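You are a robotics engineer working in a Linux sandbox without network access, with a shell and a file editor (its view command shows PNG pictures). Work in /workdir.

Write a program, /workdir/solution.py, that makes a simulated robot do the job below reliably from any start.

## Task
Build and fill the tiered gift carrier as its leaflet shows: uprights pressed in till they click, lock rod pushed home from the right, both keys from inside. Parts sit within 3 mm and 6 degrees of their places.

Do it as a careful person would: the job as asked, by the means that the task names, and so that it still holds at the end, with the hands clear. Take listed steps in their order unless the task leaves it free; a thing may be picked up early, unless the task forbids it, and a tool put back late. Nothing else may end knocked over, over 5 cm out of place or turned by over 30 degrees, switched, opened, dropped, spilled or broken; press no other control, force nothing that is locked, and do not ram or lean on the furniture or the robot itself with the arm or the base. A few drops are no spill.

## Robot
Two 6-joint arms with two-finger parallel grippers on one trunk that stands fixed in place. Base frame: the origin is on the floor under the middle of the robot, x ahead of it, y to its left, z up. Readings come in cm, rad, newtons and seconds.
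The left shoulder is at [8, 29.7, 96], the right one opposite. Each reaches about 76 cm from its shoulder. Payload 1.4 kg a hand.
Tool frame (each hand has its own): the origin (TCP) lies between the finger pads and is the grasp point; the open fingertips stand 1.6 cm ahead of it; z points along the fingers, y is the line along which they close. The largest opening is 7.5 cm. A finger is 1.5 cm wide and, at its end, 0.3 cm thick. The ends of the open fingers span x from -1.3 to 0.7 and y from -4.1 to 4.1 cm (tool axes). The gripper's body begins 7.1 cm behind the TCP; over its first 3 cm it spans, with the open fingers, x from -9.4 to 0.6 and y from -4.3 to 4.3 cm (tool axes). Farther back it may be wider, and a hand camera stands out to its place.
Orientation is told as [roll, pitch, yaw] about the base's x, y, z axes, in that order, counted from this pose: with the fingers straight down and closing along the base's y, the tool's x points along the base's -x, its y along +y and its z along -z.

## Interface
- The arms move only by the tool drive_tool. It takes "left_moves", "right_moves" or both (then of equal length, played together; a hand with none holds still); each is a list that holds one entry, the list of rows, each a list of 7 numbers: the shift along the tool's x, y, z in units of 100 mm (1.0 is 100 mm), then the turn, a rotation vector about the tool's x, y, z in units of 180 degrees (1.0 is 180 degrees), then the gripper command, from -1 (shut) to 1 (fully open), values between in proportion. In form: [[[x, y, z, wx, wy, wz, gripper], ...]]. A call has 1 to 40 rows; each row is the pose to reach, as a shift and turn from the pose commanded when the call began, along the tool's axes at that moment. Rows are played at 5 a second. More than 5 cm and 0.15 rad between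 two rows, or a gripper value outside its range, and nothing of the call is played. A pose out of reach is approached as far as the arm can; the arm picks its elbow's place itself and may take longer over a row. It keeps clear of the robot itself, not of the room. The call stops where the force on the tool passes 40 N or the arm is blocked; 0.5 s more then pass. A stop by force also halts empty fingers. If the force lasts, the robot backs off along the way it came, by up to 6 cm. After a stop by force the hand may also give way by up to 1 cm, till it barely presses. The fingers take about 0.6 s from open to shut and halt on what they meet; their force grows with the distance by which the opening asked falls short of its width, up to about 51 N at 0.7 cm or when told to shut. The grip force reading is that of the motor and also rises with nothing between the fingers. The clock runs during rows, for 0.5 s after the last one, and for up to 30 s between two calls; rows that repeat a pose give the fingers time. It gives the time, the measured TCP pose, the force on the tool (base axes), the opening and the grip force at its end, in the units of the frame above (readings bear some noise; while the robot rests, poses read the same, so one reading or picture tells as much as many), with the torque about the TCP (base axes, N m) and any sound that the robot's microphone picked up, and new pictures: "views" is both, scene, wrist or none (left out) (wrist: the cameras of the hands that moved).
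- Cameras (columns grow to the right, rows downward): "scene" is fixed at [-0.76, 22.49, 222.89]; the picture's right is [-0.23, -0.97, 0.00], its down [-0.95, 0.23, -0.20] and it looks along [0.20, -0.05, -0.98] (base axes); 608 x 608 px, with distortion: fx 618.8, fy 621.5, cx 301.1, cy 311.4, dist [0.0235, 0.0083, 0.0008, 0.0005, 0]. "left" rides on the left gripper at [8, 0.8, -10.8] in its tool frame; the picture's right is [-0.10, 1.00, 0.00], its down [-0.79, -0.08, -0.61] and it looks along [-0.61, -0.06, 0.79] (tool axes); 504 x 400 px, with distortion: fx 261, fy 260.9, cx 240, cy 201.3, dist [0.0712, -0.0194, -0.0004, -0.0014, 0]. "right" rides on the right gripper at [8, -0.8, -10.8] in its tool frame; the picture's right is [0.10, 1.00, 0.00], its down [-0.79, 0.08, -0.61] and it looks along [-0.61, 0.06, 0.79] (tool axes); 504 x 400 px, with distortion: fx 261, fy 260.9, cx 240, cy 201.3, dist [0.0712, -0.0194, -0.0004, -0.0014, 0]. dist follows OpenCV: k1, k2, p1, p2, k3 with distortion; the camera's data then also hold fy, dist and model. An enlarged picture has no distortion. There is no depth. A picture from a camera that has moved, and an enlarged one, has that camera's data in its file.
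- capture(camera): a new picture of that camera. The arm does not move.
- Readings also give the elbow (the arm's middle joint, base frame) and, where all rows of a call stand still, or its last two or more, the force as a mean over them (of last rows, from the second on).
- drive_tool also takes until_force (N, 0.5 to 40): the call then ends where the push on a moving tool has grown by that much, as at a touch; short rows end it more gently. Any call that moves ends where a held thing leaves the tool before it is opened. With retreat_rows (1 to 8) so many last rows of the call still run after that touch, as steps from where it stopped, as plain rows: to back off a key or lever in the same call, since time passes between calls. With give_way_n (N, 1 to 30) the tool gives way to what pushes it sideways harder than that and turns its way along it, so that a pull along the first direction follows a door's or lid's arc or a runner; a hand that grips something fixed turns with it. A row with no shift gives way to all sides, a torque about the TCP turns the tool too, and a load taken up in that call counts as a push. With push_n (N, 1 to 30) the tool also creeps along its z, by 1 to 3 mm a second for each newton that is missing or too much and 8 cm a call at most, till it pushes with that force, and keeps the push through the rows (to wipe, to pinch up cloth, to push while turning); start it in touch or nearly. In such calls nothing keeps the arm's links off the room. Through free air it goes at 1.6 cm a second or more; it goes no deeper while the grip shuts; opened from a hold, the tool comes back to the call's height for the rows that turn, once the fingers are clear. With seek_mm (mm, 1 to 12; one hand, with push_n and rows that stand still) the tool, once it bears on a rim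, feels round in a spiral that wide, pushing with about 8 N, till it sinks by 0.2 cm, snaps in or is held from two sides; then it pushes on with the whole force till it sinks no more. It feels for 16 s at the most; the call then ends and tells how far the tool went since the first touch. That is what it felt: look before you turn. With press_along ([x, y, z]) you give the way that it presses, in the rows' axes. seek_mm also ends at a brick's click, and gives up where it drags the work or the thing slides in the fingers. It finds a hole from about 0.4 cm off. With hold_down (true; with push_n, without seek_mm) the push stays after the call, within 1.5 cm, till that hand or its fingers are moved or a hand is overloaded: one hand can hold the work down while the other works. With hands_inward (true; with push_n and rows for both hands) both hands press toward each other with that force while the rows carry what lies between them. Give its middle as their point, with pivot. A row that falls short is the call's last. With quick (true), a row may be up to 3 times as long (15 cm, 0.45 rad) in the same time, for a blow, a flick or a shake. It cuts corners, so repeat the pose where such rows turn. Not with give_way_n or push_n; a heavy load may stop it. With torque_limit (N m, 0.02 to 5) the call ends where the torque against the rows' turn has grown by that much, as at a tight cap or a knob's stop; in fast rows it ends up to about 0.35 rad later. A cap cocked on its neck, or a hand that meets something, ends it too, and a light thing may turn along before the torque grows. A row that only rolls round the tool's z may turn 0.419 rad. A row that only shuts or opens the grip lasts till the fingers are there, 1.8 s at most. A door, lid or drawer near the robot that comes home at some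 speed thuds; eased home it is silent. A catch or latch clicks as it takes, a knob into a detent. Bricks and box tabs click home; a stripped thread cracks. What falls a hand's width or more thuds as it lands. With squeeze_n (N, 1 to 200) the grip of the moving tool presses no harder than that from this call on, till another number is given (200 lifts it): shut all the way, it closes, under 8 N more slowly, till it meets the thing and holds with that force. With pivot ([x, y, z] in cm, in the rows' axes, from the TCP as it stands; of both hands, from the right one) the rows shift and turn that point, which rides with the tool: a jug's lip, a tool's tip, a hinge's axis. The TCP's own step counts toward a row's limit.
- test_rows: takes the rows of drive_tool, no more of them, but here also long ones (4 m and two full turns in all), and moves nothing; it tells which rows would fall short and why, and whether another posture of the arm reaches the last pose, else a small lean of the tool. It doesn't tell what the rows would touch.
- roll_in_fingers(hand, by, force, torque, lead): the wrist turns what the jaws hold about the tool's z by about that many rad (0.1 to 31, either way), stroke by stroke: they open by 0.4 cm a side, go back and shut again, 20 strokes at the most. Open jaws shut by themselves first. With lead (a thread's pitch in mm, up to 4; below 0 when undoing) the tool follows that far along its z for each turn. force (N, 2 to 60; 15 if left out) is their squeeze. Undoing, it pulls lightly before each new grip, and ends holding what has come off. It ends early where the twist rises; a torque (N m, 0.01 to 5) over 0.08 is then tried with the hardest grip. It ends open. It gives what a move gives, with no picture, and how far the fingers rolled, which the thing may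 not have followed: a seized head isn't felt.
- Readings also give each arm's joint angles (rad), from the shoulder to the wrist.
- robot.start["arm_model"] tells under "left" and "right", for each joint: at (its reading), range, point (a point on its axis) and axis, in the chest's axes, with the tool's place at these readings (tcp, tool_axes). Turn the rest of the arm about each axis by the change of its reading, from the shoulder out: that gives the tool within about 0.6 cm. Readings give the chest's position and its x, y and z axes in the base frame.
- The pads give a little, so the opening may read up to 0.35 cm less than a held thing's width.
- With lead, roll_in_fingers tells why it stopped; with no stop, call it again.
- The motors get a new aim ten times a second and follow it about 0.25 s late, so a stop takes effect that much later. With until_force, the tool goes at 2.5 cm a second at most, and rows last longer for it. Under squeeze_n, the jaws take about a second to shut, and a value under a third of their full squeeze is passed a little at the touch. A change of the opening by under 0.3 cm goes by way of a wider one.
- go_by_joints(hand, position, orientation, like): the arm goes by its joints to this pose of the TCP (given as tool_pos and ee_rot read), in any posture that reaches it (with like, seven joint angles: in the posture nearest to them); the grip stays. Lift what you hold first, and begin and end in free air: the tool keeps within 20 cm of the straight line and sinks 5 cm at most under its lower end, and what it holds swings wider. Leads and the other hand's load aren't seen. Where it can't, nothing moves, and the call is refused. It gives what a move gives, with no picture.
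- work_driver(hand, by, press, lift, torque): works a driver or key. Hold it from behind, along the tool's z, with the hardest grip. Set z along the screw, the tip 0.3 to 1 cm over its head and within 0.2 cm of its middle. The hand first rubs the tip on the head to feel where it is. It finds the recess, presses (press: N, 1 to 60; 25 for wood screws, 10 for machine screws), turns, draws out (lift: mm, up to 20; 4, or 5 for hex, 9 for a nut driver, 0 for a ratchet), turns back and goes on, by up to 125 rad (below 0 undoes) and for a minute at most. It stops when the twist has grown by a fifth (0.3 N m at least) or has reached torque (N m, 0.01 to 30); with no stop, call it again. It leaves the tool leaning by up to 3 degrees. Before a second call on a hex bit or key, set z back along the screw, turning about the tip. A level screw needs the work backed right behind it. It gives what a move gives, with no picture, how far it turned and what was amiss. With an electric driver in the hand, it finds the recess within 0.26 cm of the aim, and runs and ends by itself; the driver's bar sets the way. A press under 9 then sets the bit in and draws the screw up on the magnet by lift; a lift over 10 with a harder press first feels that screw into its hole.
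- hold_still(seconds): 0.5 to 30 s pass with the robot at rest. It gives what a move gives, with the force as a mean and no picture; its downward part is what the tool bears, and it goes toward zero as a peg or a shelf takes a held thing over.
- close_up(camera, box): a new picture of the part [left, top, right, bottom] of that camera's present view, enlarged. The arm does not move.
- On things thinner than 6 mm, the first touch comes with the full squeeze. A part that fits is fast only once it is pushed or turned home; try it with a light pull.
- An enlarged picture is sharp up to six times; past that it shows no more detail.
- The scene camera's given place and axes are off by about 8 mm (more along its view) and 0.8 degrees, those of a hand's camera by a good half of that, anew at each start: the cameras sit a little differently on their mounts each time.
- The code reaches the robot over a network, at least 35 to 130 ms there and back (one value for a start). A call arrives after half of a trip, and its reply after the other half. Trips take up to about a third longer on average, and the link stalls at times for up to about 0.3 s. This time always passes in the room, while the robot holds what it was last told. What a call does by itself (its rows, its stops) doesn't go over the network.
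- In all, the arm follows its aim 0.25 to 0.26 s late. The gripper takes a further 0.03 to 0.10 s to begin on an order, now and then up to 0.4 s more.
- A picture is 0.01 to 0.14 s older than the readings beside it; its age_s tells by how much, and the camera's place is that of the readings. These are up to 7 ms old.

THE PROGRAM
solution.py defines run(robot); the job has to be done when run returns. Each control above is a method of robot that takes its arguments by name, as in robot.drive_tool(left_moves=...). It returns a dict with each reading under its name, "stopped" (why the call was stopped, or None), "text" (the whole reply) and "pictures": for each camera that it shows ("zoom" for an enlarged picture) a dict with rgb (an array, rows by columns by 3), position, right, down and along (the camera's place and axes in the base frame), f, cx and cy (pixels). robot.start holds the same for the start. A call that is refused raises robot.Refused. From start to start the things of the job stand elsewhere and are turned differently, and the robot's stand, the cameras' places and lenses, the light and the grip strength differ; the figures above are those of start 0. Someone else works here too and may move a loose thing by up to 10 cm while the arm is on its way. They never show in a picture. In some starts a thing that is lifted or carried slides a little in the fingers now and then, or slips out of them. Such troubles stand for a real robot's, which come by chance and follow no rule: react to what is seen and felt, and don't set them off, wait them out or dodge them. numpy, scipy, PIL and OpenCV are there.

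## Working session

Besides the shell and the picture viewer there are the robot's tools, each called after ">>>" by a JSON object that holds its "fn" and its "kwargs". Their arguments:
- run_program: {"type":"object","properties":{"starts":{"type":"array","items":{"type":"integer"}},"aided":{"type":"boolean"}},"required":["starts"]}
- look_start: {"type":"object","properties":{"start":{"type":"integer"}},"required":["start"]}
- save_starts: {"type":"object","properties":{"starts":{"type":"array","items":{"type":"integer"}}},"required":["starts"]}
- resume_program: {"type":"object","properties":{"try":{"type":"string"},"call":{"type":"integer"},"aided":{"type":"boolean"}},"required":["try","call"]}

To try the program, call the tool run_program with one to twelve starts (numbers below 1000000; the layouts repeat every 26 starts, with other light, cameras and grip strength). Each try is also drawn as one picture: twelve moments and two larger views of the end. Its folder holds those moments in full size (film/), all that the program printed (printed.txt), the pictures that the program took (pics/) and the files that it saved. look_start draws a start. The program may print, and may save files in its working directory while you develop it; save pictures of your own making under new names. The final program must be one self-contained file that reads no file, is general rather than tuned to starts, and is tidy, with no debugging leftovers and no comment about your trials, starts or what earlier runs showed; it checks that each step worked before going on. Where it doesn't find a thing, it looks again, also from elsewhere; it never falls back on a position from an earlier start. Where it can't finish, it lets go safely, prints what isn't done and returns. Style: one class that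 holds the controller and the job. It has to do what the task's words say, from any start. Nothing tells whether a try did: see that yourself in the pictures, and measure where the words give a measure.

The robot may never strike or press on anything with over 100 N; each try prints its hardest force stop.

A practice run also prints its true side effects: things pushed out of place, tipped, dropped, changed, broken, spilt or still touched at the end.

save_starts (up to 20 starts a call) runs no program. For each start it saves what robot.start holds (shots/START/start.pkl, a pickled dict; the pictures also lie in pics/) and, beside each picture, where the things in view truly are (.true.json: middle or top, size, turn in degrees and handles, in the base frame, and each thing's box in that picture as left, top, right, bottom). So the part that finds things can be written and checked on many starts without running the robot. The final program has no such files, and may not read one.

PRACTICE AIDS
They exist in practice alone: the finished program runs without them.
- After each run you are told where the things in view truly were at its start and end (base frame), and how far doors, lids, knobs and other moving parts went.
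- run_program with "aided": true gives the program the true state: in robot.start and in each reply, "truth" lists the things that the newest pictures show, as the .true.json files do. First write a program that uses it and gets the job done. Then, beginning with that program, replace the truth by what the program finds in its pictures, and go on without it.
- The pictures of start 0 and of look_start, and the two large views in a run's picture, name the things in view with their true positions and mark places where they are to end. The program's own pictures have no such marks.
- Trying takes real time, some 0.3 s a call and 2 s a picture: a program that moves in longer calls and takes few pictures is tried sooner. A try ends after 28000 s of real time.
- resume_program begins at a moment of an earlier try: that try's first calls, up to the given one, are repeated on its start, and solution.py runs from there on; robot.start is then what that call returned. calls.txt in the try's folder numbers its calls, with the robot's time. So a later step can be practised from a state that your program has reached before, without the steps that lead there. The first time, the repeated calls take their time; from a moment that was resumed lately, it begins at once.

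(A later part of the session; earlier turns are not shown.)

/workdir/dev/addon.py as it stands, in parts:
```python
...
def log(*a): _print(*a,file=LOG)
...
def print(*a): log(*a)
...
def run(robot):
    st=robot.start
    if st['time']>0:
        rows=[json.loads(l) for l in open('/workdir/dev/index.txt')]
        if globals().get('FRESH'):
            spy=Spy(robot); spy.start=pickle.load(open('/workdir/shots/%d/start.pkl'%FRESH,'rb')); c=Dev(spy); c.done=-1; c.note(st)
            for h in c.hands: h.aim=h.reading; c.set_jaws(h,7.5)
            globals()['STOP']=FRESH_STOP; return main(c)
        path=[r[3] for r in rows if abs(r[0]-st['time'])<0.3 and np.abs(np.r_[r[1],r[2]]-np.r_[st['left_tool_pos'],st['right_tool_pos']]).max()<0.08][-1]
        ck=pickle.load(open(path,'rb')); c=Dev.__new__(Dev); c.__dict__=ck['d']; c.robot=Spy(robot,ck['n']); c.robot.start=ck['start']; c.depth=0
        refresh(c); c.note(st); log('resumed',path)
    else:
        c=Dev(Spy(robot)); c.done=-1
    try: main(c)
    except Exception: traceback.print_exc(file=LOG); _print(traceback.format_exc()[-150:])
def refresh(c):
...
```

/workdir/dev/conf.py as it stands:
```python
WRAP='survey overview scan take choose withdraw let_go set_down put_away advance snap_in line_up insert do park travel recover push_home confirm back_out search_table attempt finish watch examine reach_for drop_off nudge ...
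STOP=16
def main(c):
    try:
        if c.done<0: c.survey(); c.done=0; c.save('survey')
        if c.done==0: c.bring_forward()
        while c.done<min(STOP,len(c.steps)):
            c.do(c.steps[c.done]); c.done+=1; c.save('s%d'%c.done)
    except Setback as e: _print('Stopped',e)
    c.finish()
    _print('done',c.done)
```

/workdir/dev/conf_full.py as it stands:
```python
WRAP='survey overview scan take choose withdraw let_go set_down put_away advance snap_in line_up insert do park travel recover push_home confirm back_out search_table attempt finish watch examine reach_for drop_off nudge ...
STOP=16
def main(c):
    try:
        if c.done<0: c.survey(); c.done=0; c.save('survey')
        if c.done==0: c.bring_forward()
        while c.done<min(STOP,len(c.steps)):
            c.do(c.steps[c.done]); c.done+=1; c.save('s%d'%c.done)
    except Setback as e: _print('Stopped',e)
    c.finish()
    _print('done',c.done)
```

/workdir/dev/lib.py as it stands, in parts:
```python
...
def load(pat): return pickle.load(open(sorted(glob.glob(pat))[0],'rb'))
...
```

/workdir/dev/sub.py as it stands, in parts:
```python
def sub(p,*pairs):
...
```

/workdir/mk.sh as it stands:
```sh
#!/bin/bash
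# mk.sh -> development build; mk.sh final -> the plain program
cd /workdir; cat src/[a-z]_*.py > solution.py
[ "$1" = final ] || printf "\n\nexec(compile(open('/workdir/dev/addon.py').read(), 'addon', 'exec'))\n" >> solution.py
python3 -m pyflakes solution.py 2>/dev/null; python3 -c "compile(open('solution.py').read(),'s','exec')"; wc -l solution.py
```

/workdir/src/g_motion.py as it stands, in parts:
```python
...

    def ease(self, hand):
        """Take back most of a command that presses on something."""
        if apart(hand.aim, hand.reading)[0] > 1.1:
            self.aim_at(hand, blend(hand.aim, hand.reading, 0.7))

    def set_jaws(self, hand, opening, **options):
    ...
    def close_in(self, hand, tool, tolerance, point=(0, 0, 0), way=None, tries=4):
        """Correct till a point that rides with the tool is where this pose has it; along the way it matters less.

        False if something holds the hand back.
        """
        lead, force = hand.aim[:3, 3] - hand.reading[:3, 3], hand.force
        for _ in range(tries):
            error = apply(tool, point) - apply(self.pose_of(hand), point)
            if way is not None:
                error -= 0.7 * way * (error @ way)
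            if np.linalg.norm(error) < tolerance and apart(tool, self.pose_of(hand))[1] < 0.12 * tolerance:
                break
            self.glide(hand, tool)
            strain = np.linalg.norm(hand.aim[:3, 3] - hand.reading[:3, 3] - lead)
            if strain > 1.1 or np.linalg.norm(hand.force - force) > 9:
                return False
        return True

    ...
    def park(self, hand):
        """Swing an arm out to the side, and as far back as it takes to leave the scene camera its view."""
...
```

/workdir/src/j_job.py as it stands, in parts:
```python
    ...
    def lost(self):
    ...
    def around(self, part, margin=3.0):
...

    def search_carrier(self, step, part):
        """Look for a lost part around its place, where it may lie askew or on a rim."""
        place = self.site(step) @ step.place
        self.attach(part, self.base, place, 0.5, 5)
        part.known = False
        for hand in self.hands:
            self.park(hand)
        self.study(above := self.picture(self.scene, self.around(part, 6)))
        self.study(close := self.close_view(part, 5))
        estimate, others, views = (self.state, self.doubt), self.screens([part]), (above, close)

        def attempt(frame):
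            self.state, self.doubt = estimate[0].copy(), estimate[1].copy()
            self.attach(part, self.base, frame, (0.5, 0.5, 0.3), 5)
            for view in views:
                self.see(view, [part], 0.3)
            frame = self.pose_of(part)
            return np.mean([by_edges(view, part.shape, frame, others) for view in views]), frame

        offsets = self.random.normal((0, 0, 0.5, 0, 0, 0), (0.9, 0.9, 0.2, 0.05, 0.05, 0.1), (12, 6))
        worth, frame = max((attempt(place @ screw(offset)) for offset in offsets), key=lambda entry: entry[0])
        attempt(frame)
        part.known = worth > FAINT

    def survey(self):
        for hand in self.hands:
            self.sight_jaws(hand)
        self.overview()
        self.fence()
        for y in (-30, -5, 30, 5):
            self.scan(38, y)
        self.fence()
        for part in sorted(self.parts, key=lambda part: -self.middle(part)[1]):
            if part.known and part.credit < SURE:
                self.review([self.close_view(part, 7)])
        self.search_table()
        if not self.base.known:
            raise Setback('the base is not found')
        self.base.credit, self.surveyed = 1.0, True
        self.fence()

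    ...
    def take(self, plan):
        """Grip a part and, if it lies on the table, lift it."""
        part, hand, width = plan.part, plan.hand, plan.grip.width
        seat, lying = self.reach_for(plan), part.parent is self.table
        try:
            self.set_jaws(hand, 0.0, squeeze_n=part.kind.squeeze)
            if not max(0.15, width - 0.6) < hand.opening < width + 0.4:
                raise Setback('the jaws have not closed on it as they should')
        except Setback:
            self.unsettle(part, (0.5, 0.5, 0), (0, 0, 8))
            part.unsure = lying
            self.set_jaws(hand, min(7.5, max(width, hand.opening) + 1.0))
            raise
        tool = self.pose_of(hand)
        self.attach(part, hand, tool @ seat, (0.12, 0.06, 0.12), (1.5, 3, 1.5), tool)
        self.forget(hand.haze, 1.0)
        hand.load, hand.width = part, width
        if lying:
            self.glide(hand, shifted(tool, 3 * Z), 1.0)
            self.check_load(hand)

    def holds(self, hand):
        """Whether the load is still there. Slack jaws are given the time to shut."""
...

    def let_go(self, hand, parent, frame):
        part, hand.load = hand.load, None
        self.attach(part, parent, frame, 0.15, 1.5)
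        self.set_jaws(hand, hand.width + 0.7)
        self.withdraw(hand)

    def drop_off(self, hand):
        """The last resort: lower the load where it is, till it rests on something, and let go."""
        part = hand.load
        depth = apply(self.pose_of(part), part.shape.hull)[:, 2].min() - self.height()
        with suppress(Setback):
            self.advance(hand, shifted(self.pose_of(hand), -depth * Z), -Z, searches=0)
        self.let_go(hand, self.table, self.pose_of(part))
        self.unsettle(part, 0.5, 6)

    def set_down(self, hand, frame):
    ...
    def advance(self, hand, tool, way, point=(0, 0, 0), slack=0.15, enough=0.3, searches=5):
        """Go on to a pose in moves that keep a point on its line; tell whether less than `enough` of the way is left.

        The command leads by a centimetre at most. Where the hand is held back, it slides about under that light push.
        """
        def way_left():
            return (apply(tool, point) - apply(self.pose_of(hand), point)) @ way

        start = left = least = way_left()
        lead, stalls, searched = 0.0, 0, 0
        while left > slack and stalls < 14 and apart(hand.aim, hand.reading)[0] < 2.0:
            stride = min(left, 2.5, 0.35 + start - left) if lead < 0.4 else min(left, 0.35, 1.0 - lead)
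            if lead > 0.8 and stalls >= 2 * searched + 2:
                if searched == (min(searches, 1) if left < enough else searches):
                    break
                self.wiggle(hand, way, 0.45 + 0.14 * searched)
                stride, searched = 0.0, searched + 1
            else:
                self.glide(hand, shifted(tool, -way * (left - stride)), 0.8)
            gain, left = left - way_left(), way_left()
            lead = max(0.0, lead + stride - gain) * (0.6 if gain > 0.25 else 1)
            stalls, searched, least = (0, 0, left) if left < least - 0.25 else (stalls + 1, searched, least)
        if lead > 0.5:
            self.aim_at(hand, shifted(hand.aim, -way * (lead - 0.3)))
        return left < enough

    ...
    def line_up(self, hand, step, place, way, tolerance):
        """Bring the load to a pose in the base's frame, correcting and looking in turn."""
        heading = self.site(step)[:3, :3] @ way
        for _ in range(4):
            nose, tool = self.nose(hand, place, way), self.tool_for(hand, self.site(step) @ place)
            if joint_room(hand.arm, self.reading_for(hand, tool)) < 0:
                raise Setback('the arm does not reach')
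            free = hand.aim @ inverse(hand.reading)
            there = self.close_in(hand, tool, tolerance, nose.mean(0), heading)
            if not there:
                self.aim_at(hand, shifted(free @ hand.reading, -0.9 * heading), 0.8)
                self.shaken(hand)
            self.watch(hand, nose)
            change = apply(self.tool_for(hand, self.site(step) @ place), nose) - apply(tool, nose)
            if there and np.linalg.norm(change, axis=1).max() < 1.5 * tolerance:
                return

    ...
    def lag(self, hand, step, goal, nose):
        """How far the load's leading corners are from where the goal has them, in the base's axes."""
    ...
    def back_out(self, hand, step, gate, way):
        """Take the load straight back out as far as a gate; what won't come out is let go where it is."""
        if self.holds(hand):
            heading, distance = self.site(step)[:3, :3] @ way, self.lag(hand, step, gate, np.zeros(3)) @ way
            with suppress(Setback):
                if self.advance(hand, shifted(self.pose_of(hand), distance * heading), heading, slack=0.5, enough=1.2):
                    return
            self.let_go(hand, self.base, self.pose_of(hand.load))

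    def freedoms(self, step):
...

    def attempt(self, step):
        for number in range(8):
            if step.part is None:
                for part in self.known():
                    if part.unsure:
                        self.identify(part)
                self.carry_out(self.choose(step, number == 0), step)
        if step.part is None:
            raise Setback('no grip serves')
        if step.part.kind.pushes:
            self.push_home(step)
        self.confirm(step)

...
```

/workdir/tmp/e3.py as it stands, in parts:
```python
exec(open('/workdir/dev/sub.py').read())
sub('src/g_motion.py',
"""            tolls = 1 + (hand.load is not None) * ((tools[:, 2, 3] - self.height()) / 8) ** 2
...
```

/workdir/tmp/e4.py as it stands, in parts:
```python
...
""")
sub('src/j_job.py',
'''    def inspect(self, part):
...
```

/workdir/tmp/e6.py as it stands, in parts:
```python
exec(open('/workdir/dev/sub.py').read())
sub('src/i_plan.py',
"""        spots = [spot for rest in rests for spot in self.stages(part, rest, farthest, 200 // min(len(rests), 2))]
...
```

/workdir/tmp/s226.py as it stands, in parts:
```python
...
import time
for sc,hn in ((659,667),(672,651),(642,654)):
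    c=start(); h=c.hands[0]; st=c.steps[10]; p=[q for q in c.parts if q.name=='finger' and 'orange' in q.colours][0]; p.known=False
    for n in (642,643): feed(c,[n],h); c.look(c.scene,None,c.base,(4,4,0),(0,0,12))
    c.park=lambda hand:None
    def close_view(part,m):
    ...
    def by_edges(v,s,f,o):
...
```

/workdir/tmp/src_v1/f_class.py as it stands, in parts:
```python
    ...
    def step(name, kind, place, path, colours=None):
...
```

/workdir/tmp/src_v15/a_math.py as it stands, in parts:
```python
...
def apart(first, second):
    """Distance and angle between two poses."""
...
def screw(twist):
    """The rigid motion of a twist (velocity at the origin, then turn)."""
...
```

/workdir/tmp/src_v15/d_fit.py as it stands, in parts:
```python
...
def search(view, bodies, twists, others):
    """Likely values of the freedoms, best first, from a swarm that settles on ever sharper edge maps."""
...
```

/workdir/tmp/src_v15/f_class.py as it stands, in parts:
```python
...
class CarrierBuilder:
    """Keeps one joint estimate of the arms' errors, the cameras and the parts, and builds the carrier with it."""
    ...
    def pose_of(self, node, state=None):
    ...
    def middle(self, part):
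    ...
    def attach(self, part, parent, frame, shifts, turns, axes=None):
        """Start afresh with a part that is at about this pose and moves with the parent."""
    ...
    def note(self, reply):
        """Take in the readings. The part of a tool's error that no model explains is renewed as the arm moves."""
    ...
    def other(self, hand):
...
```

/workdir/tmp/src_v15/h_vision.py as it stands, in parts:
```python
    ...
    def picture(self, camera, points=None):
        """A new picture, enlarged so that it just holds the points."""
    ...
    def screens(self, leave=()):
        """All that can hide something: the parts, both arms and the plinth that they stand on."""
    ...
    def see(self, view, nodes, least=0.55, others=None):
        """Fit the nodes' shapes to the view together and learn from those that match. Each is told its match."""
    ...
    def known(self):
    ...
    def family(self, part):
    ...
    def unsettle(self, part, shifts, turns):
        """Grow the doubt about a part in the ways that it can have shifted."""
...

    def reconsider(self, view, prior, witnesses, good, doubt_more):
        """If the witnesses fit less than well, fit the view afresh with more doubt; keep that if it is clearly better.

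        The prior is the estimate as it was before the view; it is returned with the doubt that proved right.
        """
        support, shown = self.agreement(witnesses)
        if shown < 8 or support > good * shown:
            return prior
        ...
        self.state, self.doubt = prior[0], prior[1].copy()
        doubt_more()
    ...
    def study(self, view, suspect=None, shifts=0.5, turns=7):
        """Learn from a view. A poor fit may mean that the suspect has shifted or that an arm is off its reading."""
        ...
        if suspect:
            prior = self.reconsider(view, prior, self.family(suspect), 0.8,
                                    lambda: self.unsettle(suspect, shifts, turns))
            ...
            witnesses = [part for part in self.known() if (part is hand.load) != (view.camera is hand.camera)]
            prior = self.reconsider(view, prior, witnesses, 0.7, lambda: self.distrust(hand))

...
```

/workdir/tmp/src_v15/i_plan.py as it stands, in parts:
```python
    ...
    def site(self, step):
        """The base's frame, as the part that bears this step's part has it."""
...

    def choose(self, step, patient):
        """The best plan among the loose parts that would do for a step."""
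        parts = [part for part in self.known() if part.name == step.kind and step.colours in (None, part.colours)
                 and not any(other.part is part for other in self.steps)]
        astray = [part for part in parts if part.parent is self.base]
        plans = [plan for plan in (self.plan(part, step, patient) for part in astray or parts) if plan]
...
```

View /workdir/tmp/a.jpg

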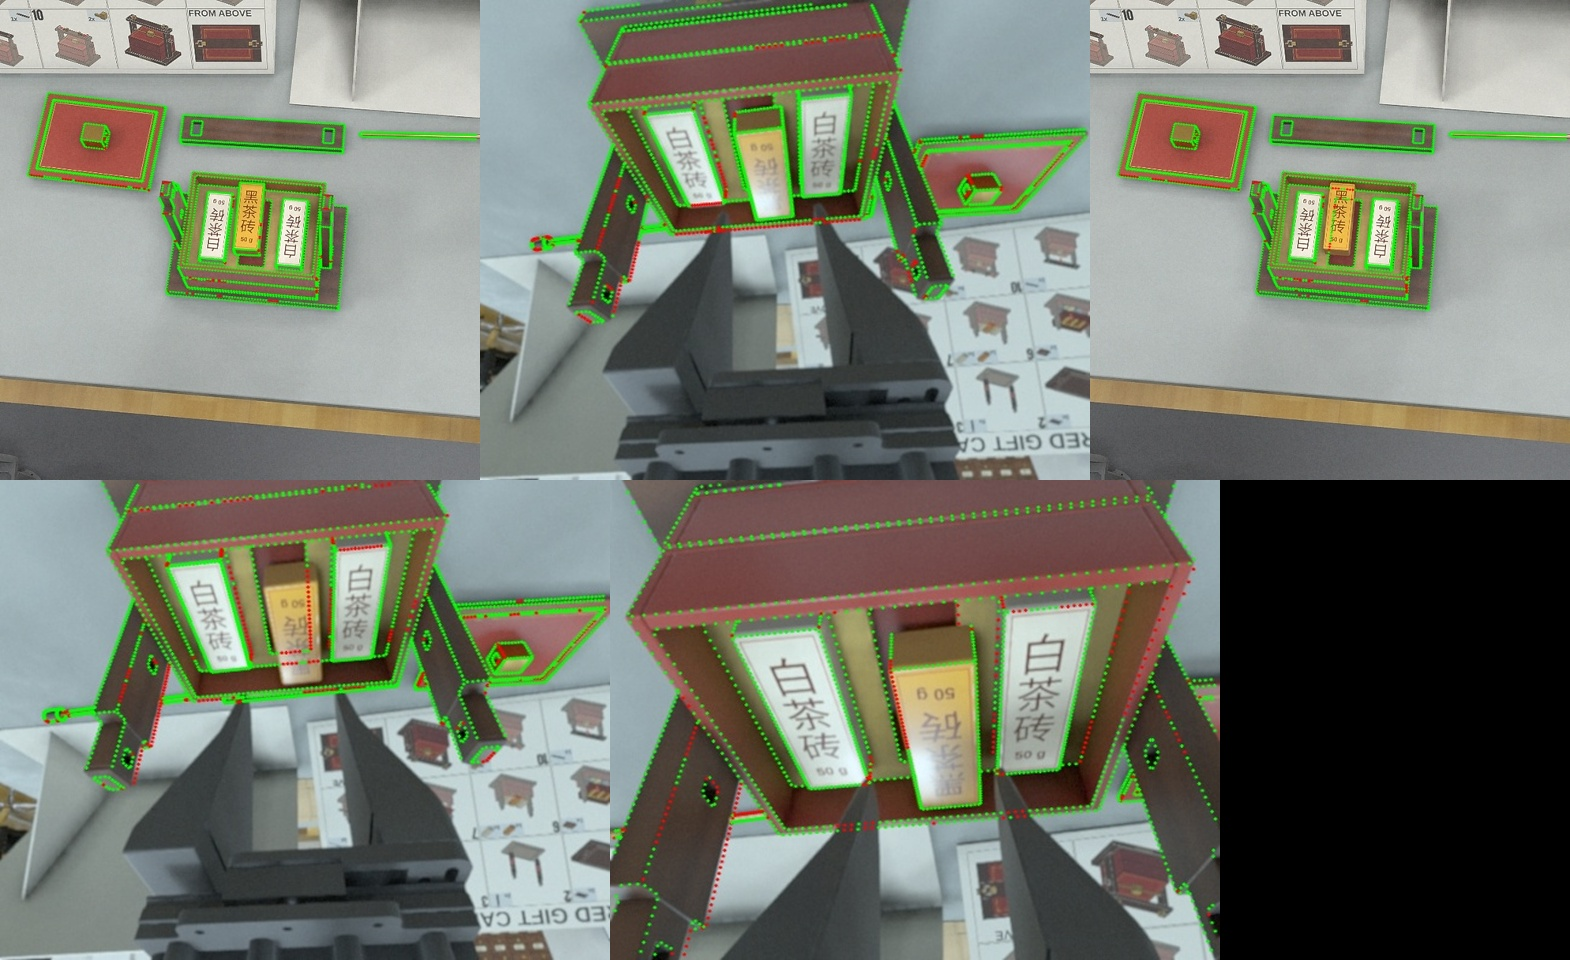

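```bash
cd /workdir && python3 - <<'E'
exec(open('dev/sub.py').read())
s=open('src/j_job.py').read()
a=s.index('    def search_carrier'); b=s.index('    def survey')
s=s[:a]+'''    def search_carrier(self, step, part):
        """Look for a lost part around its place, where it may lie askew or on a rim."""
        place = self.site(step) @ step.place
        self.attach(part, self.base, place, 0.5, 5)
        part.known = False
        for hand in self.hands:
            self.park(hand)
        self.study(above := self.picture(self.scene, self.around(part, 6)))
        self.study(close := self.close_view(part, 5))
        before, others, fits = (self.state, self.doubt), self.screens([part]), []
        for offset in self.random.normal((0, 0, 0.5, 0, 0, 0), (0.9, 0.9, 0.2, 0.05, 0.05, 0.1), (24, 6)):
            self.state, self.doubt = before[0].copy(), before[1].copy()
            self.attach(part, self.base, place @ screw(offset), (0.5, 0.5, 0.3), 5)
            for view in (close, above):
                self.see(view, [part], 0.3)
            frame = self.pose_of(part)
            if apart(frame, place)[0] < 2.5:
                worth = np.dot((0.7, 0.3), [by_edges(view, part.shape, frame, others) for view in (close, above)])
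                fits.append((worth, frame))
        worth, frame = max(fits, key=lambda entry: entry[0], default=(0.0, place))
        self.state, self.doubt = before
        self.attach(part, self.base, frame, 0.15, 1.5)
        part.known = worth > 0.65

'''+s[b:]
open('src/j_job.py','w').write(s)
E
grep close_up runs/041_start226/calls.txt | awk '$1>505 && $1<540 {printf "%s ",$1}'; python3 tmp/pv.py 041_start226 300 $(grep close_up runs/041_start226/calls.txt | awk '$1>515 && $1<540 {printf "%s ",$1}'); OMP_NUM_THREADS=1 python3 tmp/s226.py | awk '$1=="=>" || $2>0.6'
```

```text
506 521 522 527 528 535 536 537 539 0.97 0.67 [-0.59  1.18  0.95] [ 1.5 -1.7  1.3]
0.98 0.68 [-0.63  1.25  0.88] [ 1.6 -0.2  1.4]
0.97 0.65 [-0.59  1.22  0.93] [ 1.5 -1.5  1.2]
0.97 0.66 [-0.58  1.22  0.94] [ 1.5 -1.6  1.3]
0.96 0.68 [-0.58  1.18  0.93] [ 1.5 -2.1  1.2]
0.92 0.61 [-0.58  1.27  0.87] [ 1.7 -2.2  0.9]
0.98 0.68 [-0.65  1.25  0.89] [1.6 0.1 1.4]
0.97 0.68 [-0.6   1.24  0.9 ] [ 1.5 -1.   1.4]
0.97 0.66 [-0.58  1.21  0.93] [ 1.5 -1.6  1.3]
0.97 0.69 [-0.58  1.23  0.9 ] [ 1.5 -1.3  1.5]
0.97 0.66 [-0.59  1.23  0.91] [ 1.6 -1.9  1.1]
0.97 0.68 [-0.59  1.23  0.91] [ 1.6 -1.3  1.4]
0.96 0.69 [-0.59  1.19  0.94] [ 1.4 -1.1  1.4]
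0.97 0.66 [-0.58  1.2   0.96] [ 1.3 -1.7  1.3]
0.97 0.68 [-0.59  1.19  0.96] [ 1.5 -1.4  1.3]
0.97 0.66 [-0.57  1.2   0.97] [ 1.5 -2.9  1. ]
0.96 0.66 [-0.58  1.17  0.95] [ 1.3 -1.1  1.4]
=> True [-0.65  1.25  0.89] [1.6 0.1 1.4] 4s
0.97 0.61 [-0.59  1.24  0.86] [ 1.4 -0.8  1.6]
0.96 0.64 [-0.54  1.09  0.99] [ 0.7 -1.5  1.6]
=> True [-0.59  1.24  0.86] [ 1.4 -0.8  1.6] 4s
=> True [-0.64  1.13  0.89] [0.2 0.4 1.4] 4s
```

View /workdir/tmp/a.jpg

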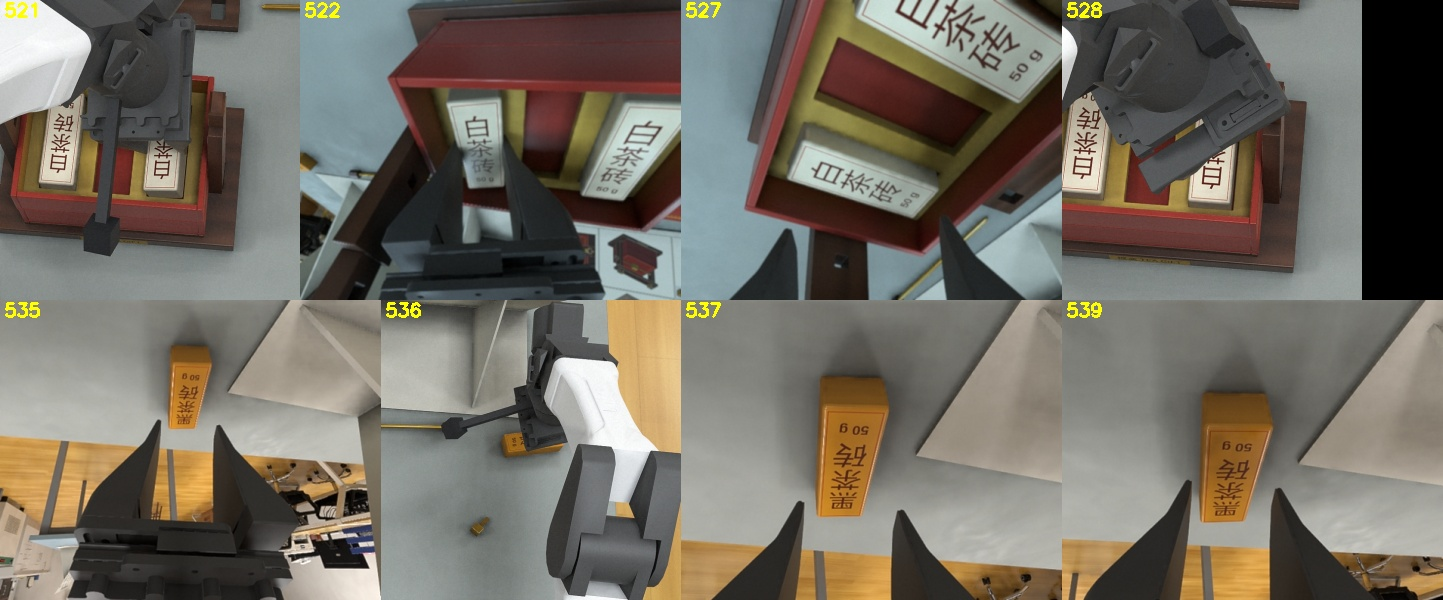

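```bash
cd /workdir && sed -e 's/((659,667),(672,651),(642,654))/((528,527),(521,522))/' -e 's/for n in (642,643)/for n in (sc,sc)/' tmp/s226.py > tmp/s226b.py && OMP_NUM_THREADS=1 python3 tmp/s226b.py | awk '$1=="=>" || $1>0.45'; sed -n '/def reconsider/,/def look/p' src/h_vision.py | head -0; grep -n "RETHOUGHT arm" runs/04[0-4]*/log.txt runs/03[89]*/log.txt | wc -l; grep -h -B2 "RETHOUGHT arm" runs/04[0-4]*/log.txt runs/03[89]*/log.txt | grep -A2 "see scene" | cut -c1-170 | head -60
```

```text
0.57 0.17 [ 1.22 -0.07  0.37] [3.1 6.4 2.7]
0.46 0.13 [ 0.05 -0.21 -1.05] [ 0.2 -5.2  0.5]
0.49 0.14 [ 0.03 -0.19 -1.03] [ 0.6 -5.1  0.6]
0.54 0.08 [1.31 0.03 0.24] [4.5 6.1 3.5]
0.48 0.17 [ 0.06 -0.21 -1.01] [ 0.2 -5.4  0.6]
0.51 0.08 [-1.01 -1.13  0.33] [3.7 3.7 2.1]
0.50 0.05 [-0.64 -1.19 -0.15] [0.8 0.6 0.5]
0.56 0.17 [ 0.07 -0.16 -1.  ] [ 0.3 -5.5  0.3]
0.46 0.29 [-1.45 -0.5   0.94] [0.5 7.1 0.5]
0.54 0.15 [ 0.04 -0.19 -0.96] [ 0.3 -4.8  0.6]
0.49 0.04 [-0.83 -0.94  0.09] [1.3 2.2 0.8]
=> False [ 1.22 -0.07  0.37] [3.1 6.4 2.7] 5s
0.49 0.20 [ 0.29 -0.22 -0.48] [-0.1 -4.2 -0. ]
0.54 0.20 [ 0.35 -1.22 -0.38] [ 1.1 -5.4 -0.4]
0.49 0.26 [-0.03 -0.53 -0.7 ] [-5.2  5.4  0.5]
0.56 0.17 [ 0.29 -0.95 -0.5 ] [-0.8 -4.4  0.1]
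0.46 0.19 [ 0.38 -0.17 -0.27] [ 2.  -5.6 -0.8]
=> False [ 0.29 -0.95 -0.5 ] [-0.8 -4.4  0.1] 4s
133
 458  901.6 1420           see scene f3838 2.4s base:0.96/28(0.6) upright:0.93/225(0.7) round:0.96/36(0.8) slotted:0.95/220(0.8) finger:0.32/69(0.6) lid:0.99/155(0.0) bar
 458  901.6 1421           see scene f3838 1.8s base:0.83/27(0.6) upright:0.93/224(0.6) round:0.96/36(0.8) slotted:0.95/220(0.8) finger:0.73/69(3.6) lid:0.99/155(0.0) bar
 458  901.6 1422           RETHOUGHT arm
--
--
 462  906.5 1430           see scene f3867 0.8s base:0.78/70(0.1) upright:0.93/258(0.1) round:0.97/44(0.0) slotted:0.97/211(0.0) finger:0.30/65(0.0) lid:0.98/152(0.0) bar
 462  906.5 1432           see scene f3867 1.7s base:0.78/70(0.1) upright:0.93/258(0.1) round:0.97/44(0.1) slotted:0.97/213(0.0) finger:0.80/56(4.6) lid:0.98/152(0.0) bar
 462  906.5 1432           RETHOUGHT arm
--
--
 471  915.8 1453           see scene f3867 0.7s base:0.81/68(0.0) upright:0.92/258(0.0) round:0.96/41(0.0) slotted:0.95/195(0.0) finger:0.42/52(0.0) lid:0.99/123(0.0) bar
 471  915.8 1455           see scene f3867 2.2s base:0.81/68(0.0) upright:0.92/258(0.0) round:0.96/41(0.0) slotted:0.95/197(0.0) finger:0.73/47(1.9) lid:0.99/123(0.0) bar
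 471  915.8 1455           RETHOUGHT arm
--
 503  976.4 1545           see scene f3710 2.5s base:0.93/114(0.4) upright:0.87/249(0.5) round:0.97/39(0.6) slotted:0.98/186(0.4) finger:0.90/29(0.3) finger:0.37/47(0.4) 
 503  976.4 1547           see scene f3710 1.8s base:0.93/114(0.4) upright:0.87/249(0.5) round:0.97/39(0.6) slotted:0.98/189(0.4) finger:0.90/29(0.3) finger:0.81/43(2.3) 
 503  976.4 1547           RETHOUGHT arm
--
 551 1080.1 1672           see scene f3753 0.9s base:0.87/111(0.0) upright:0.92/252(0.0) round:0.95/41(0.0) slotted:0.97/189(0.0) finger:0.99/36(0.0) finger:0.62/25(1.4) 
 551 1080.1 1673           see scene f3753 0.9s base:0.87/111(0.0) upright:0.92/252(0.0) round:0.95/41(0.0) slotted:0.97/189(0.0) finger:0.99/36(0.0) finger:0.90/27(4.3) 
 551 1080.1 1673           RETHOUGHT arm
--
 606 1182.3 1805           see scene f3781 1.1s base:0.92/105(0.0) upright:0.90/246(0.0) round:0.96/37(0.0) slotted:0.97/177(0.0) finger:0.99/29(0.0) finger:0.15/20(0.0) 
 606 1182.3 1808           see scene f3781 2.1s base:0.92/105(0.0) upright:0.90/246(0.0) round:0.96/37(0.0) slotted:0.97/177(0.0) finger:0.99/29(0.0) finger:0.78/20(10.6)
 606 1182.3 1808           RETHOUGHT arm
 607 1182.3 1812           see right f266 2.3s base:0.13/19(7.4) upright:0.39/156(7.2) slotted:0.56/342(7.6) finger:0.55/93(7.8) finger:0.93/103(0.2) key:0.34/37(6.0)
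--
 609 1186.0 1816           see scene f3781 0.7s base:0.92/107(0.0) upright:0.91/252(0.0) round:0.96/37(0.0) slotted:0.97/179(0.0) finger:0.99/30(0.0) finger:0.68/17(1.7) 
 609 1186.0 1818           see scene f3781 2.0s base:0.92/107(0.0) upright:0.91/252(0.0) round:0.96/37(0.0) slotted:0.97/179(0.0) finger:0.99/30(0.0) finger:0.86/17(1.3) 
 609 1186.0 1818           RETHOUGHT arm
--
--
 646 1253.7 1910           see scene f3824 0.4s base:0.88/105(0.0) upright:0.90/255(0.0) round:0.96/36(0.1) slotted:0.95/124(0.0) finger:0.72/6(0.1) finger:0.98/14(0.0) f
 646 1253.7 1911           see scene f3824 1.2s base:0.88/105(0.0) upright:0.90/255(0.0) round:0.96/36(0.1) slotted:0.95/124(0.0) finger:0.68/3(0.1) finger:0.98/14(0.0) f
 646 1253.7 1911           RETHOUGHT arm
--
--
 761 1431.0 2128           see scene f4844 0.6s base:0.73/77(0.0) upright:0.96/138(0.0) upright:0.85/127(0.0) round:0.71/50(0.0) slotted:0.66/72(0.0) lid:0.85/453(0.0) ro
 761 1431.0 2129           see scene f4844 0.8s base:0.73/77(0.0) upright:0.96/138(0.0) upright:0.85/127(0.0) round:0.71/50(0.0) slotted:0.66/72(0.0) lid:0.85/453(0.0) ro
 761 1431.0 2129           RETHOUGHT arm
--
 225  446.4  729           see scene f4157 3.2s base:0.84/186(0.5) upright:0.92/61(0.3) upright:0.85/229(0.7) round:0.97/410(0.4) tin:0.97/16(0.6) tin:0.37/46(0.4) slotte
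 225  446.4  731           see scene f4157 1.6s base:0.84/186(0.5) upright:0.92/61(0.3) upright:0.85/229(0.7) round:0.97/411(0.4) tin:0.97/16(0.6) tin:0.96/42(1.5) slotte
 225  446.4  731           RETHOUGHT arm
--
 303  574.6  912           see scene f4157 0.7s base:0.88/236(0.0) upright:0.87/21(0.1) upright:0.85/243(0.0) round:0.97/324(0.1) tin:0.98/17(0.0) tin:0.99/106(0.0) tin:0
 303  574.6  914           see scene f4157 1.4s base:0.88/236(0.0) upright:0.87/21(0.1) upright:0.86/243(0.0) round:0.97/323(0.1) tin:0.98/17(0.0) tin:0.99/106(0.0) tin:0
 303  574.6  914           RETHOUGHT arm
--
 140  354.1  593           see scene f3882 2.0s base:0.92/417(0.5) upright:0.58/100(2.4) slotted:0.96/62(0.1) finger:0.91/80(0.1) bar:0.99/120(0.1)
 140  354.1  594           see scene f3882 0.6s base:0.92/421(0.5) upright:0.79/99(3.3) slotted:0.96/62(0.0) finger:0.91/80(0.1) bar:0.99/120(0.1)
 140  354.1  594           RETHOUGHT arm
--
 646 1201.5 1830           see scene f3323 1.9s base:0.99/159(0.7) upright:0.85/83(0.8) round:0.76/52(0.8) slotted:0.94/202(0.8) finger:0.38/67(0.8) finger:0.98/112(0.0) 
 646 1201.5 1831           see scene f3323 0.5s base:0.99/159(0.6) upright:0.84/83(0.6) round:0.77/52(0.6) slotted:0.94/202(0.6) finger:0.75/65(1.3) finger:0.98/112(0.0) 
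 646 1201.5 1831           RETHOUGHT arm
--
--
 810 1406.1 2084           see scene f3882 0.5s base:0.98/159(0.0) upright:0.82/88(0.0) round:0.95/42(0.1) slotted:0.93/67(0.0) lid:0.98/284(0.0) rod:0.41/118(0.0) bar:0.
 810 1406.1 2085           see scene f3882 0.9s base:0.98/159(0.0) upright:0.82/88(0.0) round:0.95/42(0.1) slotted:0.93/67(0.0) lid:0.98/284(0.0) rod:1.00/118(1.5) bar:0.
```

```bash
cd /workdir && python3 - <<'E'
import glob,re,numpy as np,collections
D=collections.defaultdict(list)
for f in glob.glob('runs/03[5-9]*/log.txt')+glob.glob('runs/04*/log.txt'):
    lead=None;kind=None
    for l in open(f):
        m=re.search(r'lead \[(\S+) (\S+) (\S+)\]',l)
        if m: lead=np.array(m.groups(),float)
        m=re.search(r'>insert (\w+)',l)
        if m: kind=m.group(1)
        if ' off [' in l and lead is not None: D[kind].append((np.hypot(*lead[:2]),lead[2],f,l.split()[0]))
for k,v in D.items():
    a=np.array([x[:2] for x in v]); print(k,len(a),'horiz',np.percentile(a[:,0],[50,90,99,100]).round(2),'z',np.percentile(a[:,1],[0,1,10,50,90,99,100]).round(2))
print(sorted([(round(x[0],2),k,x[2][5:20],x[3]) for k,v in D.items() for x in v])[-12:])
E
```

```text
upright 152 horiz [0.19 0.32 0.46 0.59] z [-0.56 -0.17  0.    0.16  0.41  0.57  0.59]
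round 88 horiz [0.59 0.75 0.93 1.02] z [0.27 0.3  0.42 0.79 1.13 1.45 1.54]
tin 296 horiz [0.16 0.29 0.44 0.57] z [-0.54 -0.52 -0.3  -0.12  0.28  0.69  0.97]
slotted 87 horiz [0.63 0.84 0.97 0.98] z [0.26 0.35 0.61 0.96 1.43 1.63 1.7 ]
finger 253 horiz [0.22 0.37 0.54 0.61] z [-0.36 -0.27 -0.16  0.11  0.62  0.98  1.4 ]
lid 76 horiz [0.46 0.73 0.97 1.08] z [0.14 0.24 0.38 0.76 1.12 1.46 1.74]
rod 113 horiz [0.24 0.47 0.69 1.3 ] z [-0.63 -0.42 -0.13  0.36  0.57  0.85  0.93]
bar 67 horiz [0.26 0.43 0.73 0.75] z [-0.07  0.06  0.21  0.49  0.78  1.04  1.16]
key 137 horiz [0.16 0.33 0.47 0.63] z [-0.57 -0.48 -0.19  0.08  0.49  0.93  1.32]
[(np.float64(0.88), 'slotted', '036_start19/log', '350'), (np.float64(0.89), 'slotted', '038_start66/log', '349'), (np.float64(0.92), 'round', '039_start68/log', '181'), (np.float64(0.92), 'slotted', '043_start226/lo', '401'), (np.float64(0.93), 'slotted', '040_start217/lo', '360'), (np.float64(0.94), 'lid', '036_start17/log', '574'), (np.float64(0.96), 'slotted', '039_start28/log', '367'), (np.float64(0.97), 'slotted', '038_start73/log', '518'), (np.float64(0.98), 'slotted', '039_start28/log', '391'), (np.float64(1.02), 'round', '043_start226/lo', '194'), (np.float64(1.08), 'lid', '039_start68/log', '629'), (np.float64(1.3), 'rod', '040_start215/lo', '693')]
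```

```bash
cd /workdir && python3 - <<'E'
exec(open('dev/sub.py').read())
sub('src/g_motion.py','''    def ease(self, hand):
        """Take back most of a command that presses on something."""
        if apart(hand.aim, hand.reading)[0] > 1.1:
''','''    def strain(self, hand):
        """How far the command leads the arm, beyond what it takes to bear a load."""
        lead = hand.aim[:3, 3] - hand.reading[:3, 3]
        return np.linalg.norm(lead - Z * np.clip(lead[2], 0, 1.2 if hand.load else 0))

    def ease(self, hand):
        """Take back most of a command that presses on something."""
        if self.strain(hand) > 1.15:
''','''            strain = np.linalg.norm(hand.aim[:3, 3] - hand.reading[:3, 3] - lead)
            if strain > 1.1 or''','''            growth = np.linalg.norm(hand.aim[:3, 3] - hand.reading[:3, 3] - lead)
            if growth > 1.1 or''')
sub('src/h_vision.py','def reconsider(self, view, prior, witnesses, good, doubt_more):','def reconsider(self, view, prior, witnesses, enough, good, doubt_more):',
'''        """If the witnesses fit less than well, fit the view afresh with more doubt; keep that if it is clearly better.
''','''        """If enough of the witnesses shows and fits less than well, try with more doubt; keep what is clearly better.
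''','if shown < 8 or','if shown < enough or','self.family(suspect), 0.8,','self.family(suspect), 8, 0.8,','witnesses, 0.7, lambda','witnesses, 25, 0.7, lambda')
sub('src/j_job.py','stalls < 14 and apart(hand.aim, hand.reading)[0] < 2.0:','stalls < 14 and self.strain(hand) < 2.0:',
'''        for _ in range(4):
            nose, tool = self.nose(hand, place, way)''','''        for _ in range(4):
            self.ease(hand)
            nose, tool = self.nose(hand, place, way)''',
'''        if self.holds(hand):
            heading, distance = self.site(step)[:3, :3] @ way, self.lag(hand, step, gate, np.zeros(3)) @ way
            with suppress(Setback):
                if self''','''        if self.holds(hand):
            part, heading = hand.load, self.site(step)[:3, :3] @ way
            with suppress(Setback):
                self.ease(hand)
                distance = self.lag(hand, step, gate, np.zeros(3)) @ way
                if self''',
'''            self.let_go(hand, self.base, self.pose_of(hand.load))
''','''            self.let_go(hand, self.base, self.pose_of(part))
            self.unsettle(part, 0.4, 4)
''',
'''    def attempt(self, step):
        for number in range(8):
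''','''    def attempt(self, step):
        for part in [part for part in self.lost() if self.suits(part, step)][:step.part is None]:
            self.search_carrier(step, part)
        for number in range(8):
''')
sub('src/i_plan.py','''    def choose(self, step, patient):
        """The best plan among the loose parts that would do for a step."""
        parts = [part for part in self.known() if part.name == step.kind and step.colours in (None, part.colours)
                 and not any(other.part is part for other in self.steps)]
''','''    def suits(self, part, step):
        taken = any(other.part is part for other in self.steps)
        return part.name == step.kind and step.colours in (None, part.colours) and not taken

    def choose(self, step, patient):
        """The best plan among the loose parts that would do for a step."""
        parts = [part for part in self.known() if self.suits(part, step)]
''')
E
grep -n "reconsider" dev/addon.py
```

```text
55:    def reconsider(s,view,prior,w,good,f):
56:        r=CarrierBuilder.reconsider(s,view,prior,w,good,f)
```

```bash
cd /workdir && python3 - <<'E'
exec(open('dev/sub.py').read())
sub('src/j_job.py','''    def let_go(self, hand, parent, frame):
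        part, hand.load = hand.load, None
        self.attach(part, parent, frame, 0.15, 1.5)''','''    def let_go(self, hand, parent, frame, shifts=0.15, turns=1.5):
        part, hand.load = hand.load, None
        self.attach(part, parent, frame, shifts, turns)''',
'''        self.let_go(hand, self.table, self.pose_of(part))
        self.unsettle(part, 0.5, 6)
''','''        self.let_go(hand, self.table, self.pose_of(part), 0.5, 6)
''',
'''            part, heading = hand.load, self.site(step)[:3, :3] @ way
''','''            heading = self.site(step)[:3, :3] @ way
''',
'''            self.let_go(hand, self.base, self.pose_of(part))
            self.unsettle(part, 0.4, 4)
''','''            self.let_go(hand, self.base, self.pose_of(hand.load), 0.4, 4)
''',
'''        for part in [part for part in self.lost() if self.suits(part, step)][:step.part is None]:
            self.search_carrier(step, part)
''','''        missing = [part for part in self.lost() if self.suits(part, step)
                   and np.linalg.norm((self.middle(part) - self.middle(self.base))[:2]) < 14]
        if missing and step.part is None:
            self.search_carrier(step, missing[0])
''',
'''            part.unsure = lying
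''','''            part.known = part.unsure = lying
''')
sub('dev/addon.py','''def reconsider(s,view,prior,w,good,f):
        r=CarrierBuilder.reconsider(s,view,prior,w,good,f)''','''def reconsider(s,view,prior,w,n,good,f):
        r=CarrierBuilder.reconsider(s,view,prior,w,n,good,f)''',
"        path=[r[3] for r in rows","        path=globals().get('CK') or [r[3] for r in rows",
"refresh(c); c.note(st); log('resumed',path)","refresh(c); c.note(st); log('resumed',path); globals().get('PREP',lambda c:0)(c)")
E
sed -i "s/identify foresight'/identify foresight search_carrier'/" dev/conf_full.py; cp dev/conf_full.py dev/conf.py; cat >> dev/conf.py <<'E'
STOP=11; CK=glob.glob('/workdir/runs/043_start226/ck_*_s10.pkl')[0]
def PREP(c):
    p=[q for q in c.parts if q.name=='finger' and 'orange' in q.colours][0]
    c.attach(p,c.base,c.site(c.steps[10])@c.steps[10].place,0.2,2); p.known=False
    for h in c.hands: h.aim=h.reading; c.set_jaws(h,7.5)
E
./mk.sh
```

```text
2303 solution.py
```

>>> {"fn": "resume_program", "kwargs": {"try": "041_start226", "call": 641}}

```text
start 226: the program ran to its end; ended at 1724 s after 264 calls; force stops 0; side effects: none; picture: runs/045_start226/film.png
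truly, at the start (base frame, cm): carrier base middle [39.1, 8.8, 75.2], turned -89.0 degrees; round-welled tray middle [38.0, 32.2, 76.2], turned -90.0 degrees; slotted tray middle [43.8, -14.9, 76.2], turned -71.0 degrees; little tea tin middle [26.9, 32.5, 75.3], turned 72.0 degrees; little tea tin middle [41.2, 50.6, 75.3], turned 149.0 degrees; little tea tin middle [48.7, 47.3, 75.3], turned 170.0 degrees; little tea tin middle [31.7, 44.7, 75.3], turned -24.0 degrees; wrapped tea finger middle [28.0, -36.0, 75.1], turned 77.0 degrees; wrapped tea finger middle [56.1, -35.4, 75.1], turned -168.0 degrees; wrapped tea finger middle [39.6, -40.5, 75.1], turned 152.0 degrees; carrier lid middle [52.7, 31.5, 75.7], turned -93.0 degrees; lock rod middle [57.3, -13.3, 74.5], turned -87.0 degrees; carrier handle bar middle [55.6, 10.1, 74.6], turned -89.0 degrees; brass handle key middle [26.5, -24.5, 74.8], turned -117.0 degrees; brass handle key middle [42.6, -28.1, 74.8], turned -40.0 degrees; carrier upright middle [26.0, 17.3, 74.6], turned -94.0 degrees
truly, at the end (base frame, cm): carrier base middle [39.4, 8.8, 75.2], turned -90.0 degrees; round-welled tray middle [39.4, 8.8, 78.1], turned 89.0 degrees; slotted tray middle [39.4, 8.8, 82.0], turned -91.0 degrees; little tea tin middle [42.0, 12.4, 78.1], turned -29.0 degrees; little tea tin middle [42.0, 5.3, 78.1], turned 106.0 degrees; little tea tin middle [36.8, 12.3, 78.1], turned 146.0 degrees; little tea tin middle [36.7, 5.3, 78.1], turned 57.0 degrees; wrapped tea finger middle [39.3, 4.3, 81.8], turned 89.0 degrees; wrapped tea finger middle [39.4, 8.9, 81.8], turned -91.0 degrees; wrapped tea finger middle [39.4, 13.4, 81.8], turned 89.0 degrees; carrier lid middle [52.7, 31.5, 75.7], turned -93.0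 degrees; lock rod middle [57.3, -13.3, 74.5], turned -87.0 degrees; carrier handle bar middle [55.6, 10.1, 74.6], turned -89.0 degrees; brass handle key middle [26.5, -24.5, 74.8], turned -117.0 degrees; brass handle key middle [42.6, -28.1, 74.8], turned -40.0 degrees; carrier upright middle [39.4, 17.5, 84.0], turned -91.0 degrees
done 11
```

```bash
cd /workdir && grep -nE "^[a-z].*: |>(search_carrier|search_table|take|insert|confirm|recover)|SETBACK|misfit|DONE" runs/045_start226/log.txt | cut -c1-150; cp dev/conf_full.py dev/conf.py; ./mk.sh final; awk 'length>120' solution.py | wc -l; grep -n "open(\|exec(\|import " solution.py; cp solution.py tmp/final_v3.py; cp -r src tmp/src_v16
```

```text
5: 546 1138.8  915   >recover
16: 551 1138.8  932     >search_table
120: 627 1405.6 1085     >search_carrier middle tea finger finger
178: 631 1412.2 1099     >take finger
196: 643 1444.0 1118     >insert finger middle tea finger
338: 738 1607.5 1420       SETBACK it does not go in
339: 738 1607.5 1420     SETBACK it does not go in
340:middle tea finger: it does not go in
341: 738 1607.5 1420   >recover
382: 764 1640.1 1473     >search_table
386: 764 1640.1 1473     >take finger
407: 778 1662.5 1493     >insert finger middle tea finger
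444: 800 1704.8 1566     >confirm middle tea finger
454: 804 1708.1 1572       misfit [-0.12 0.02 0.02]rise 0.08 yaw 0.5
455: 804 1708.1 1572 DONE middle tea finger [-0.12 0.02 0.02]rise 0.08 yaw 0.5
2300 solution.py
0
1:import math
2:from contextlib import suppress
3:from itertools import product
4:from types import SimpleNamespace as Record
6:import cv2
7:import numpy as np
8:from scipy.spatial import ConvexHull
9:from scipy.spatial.transform import Rotation
```

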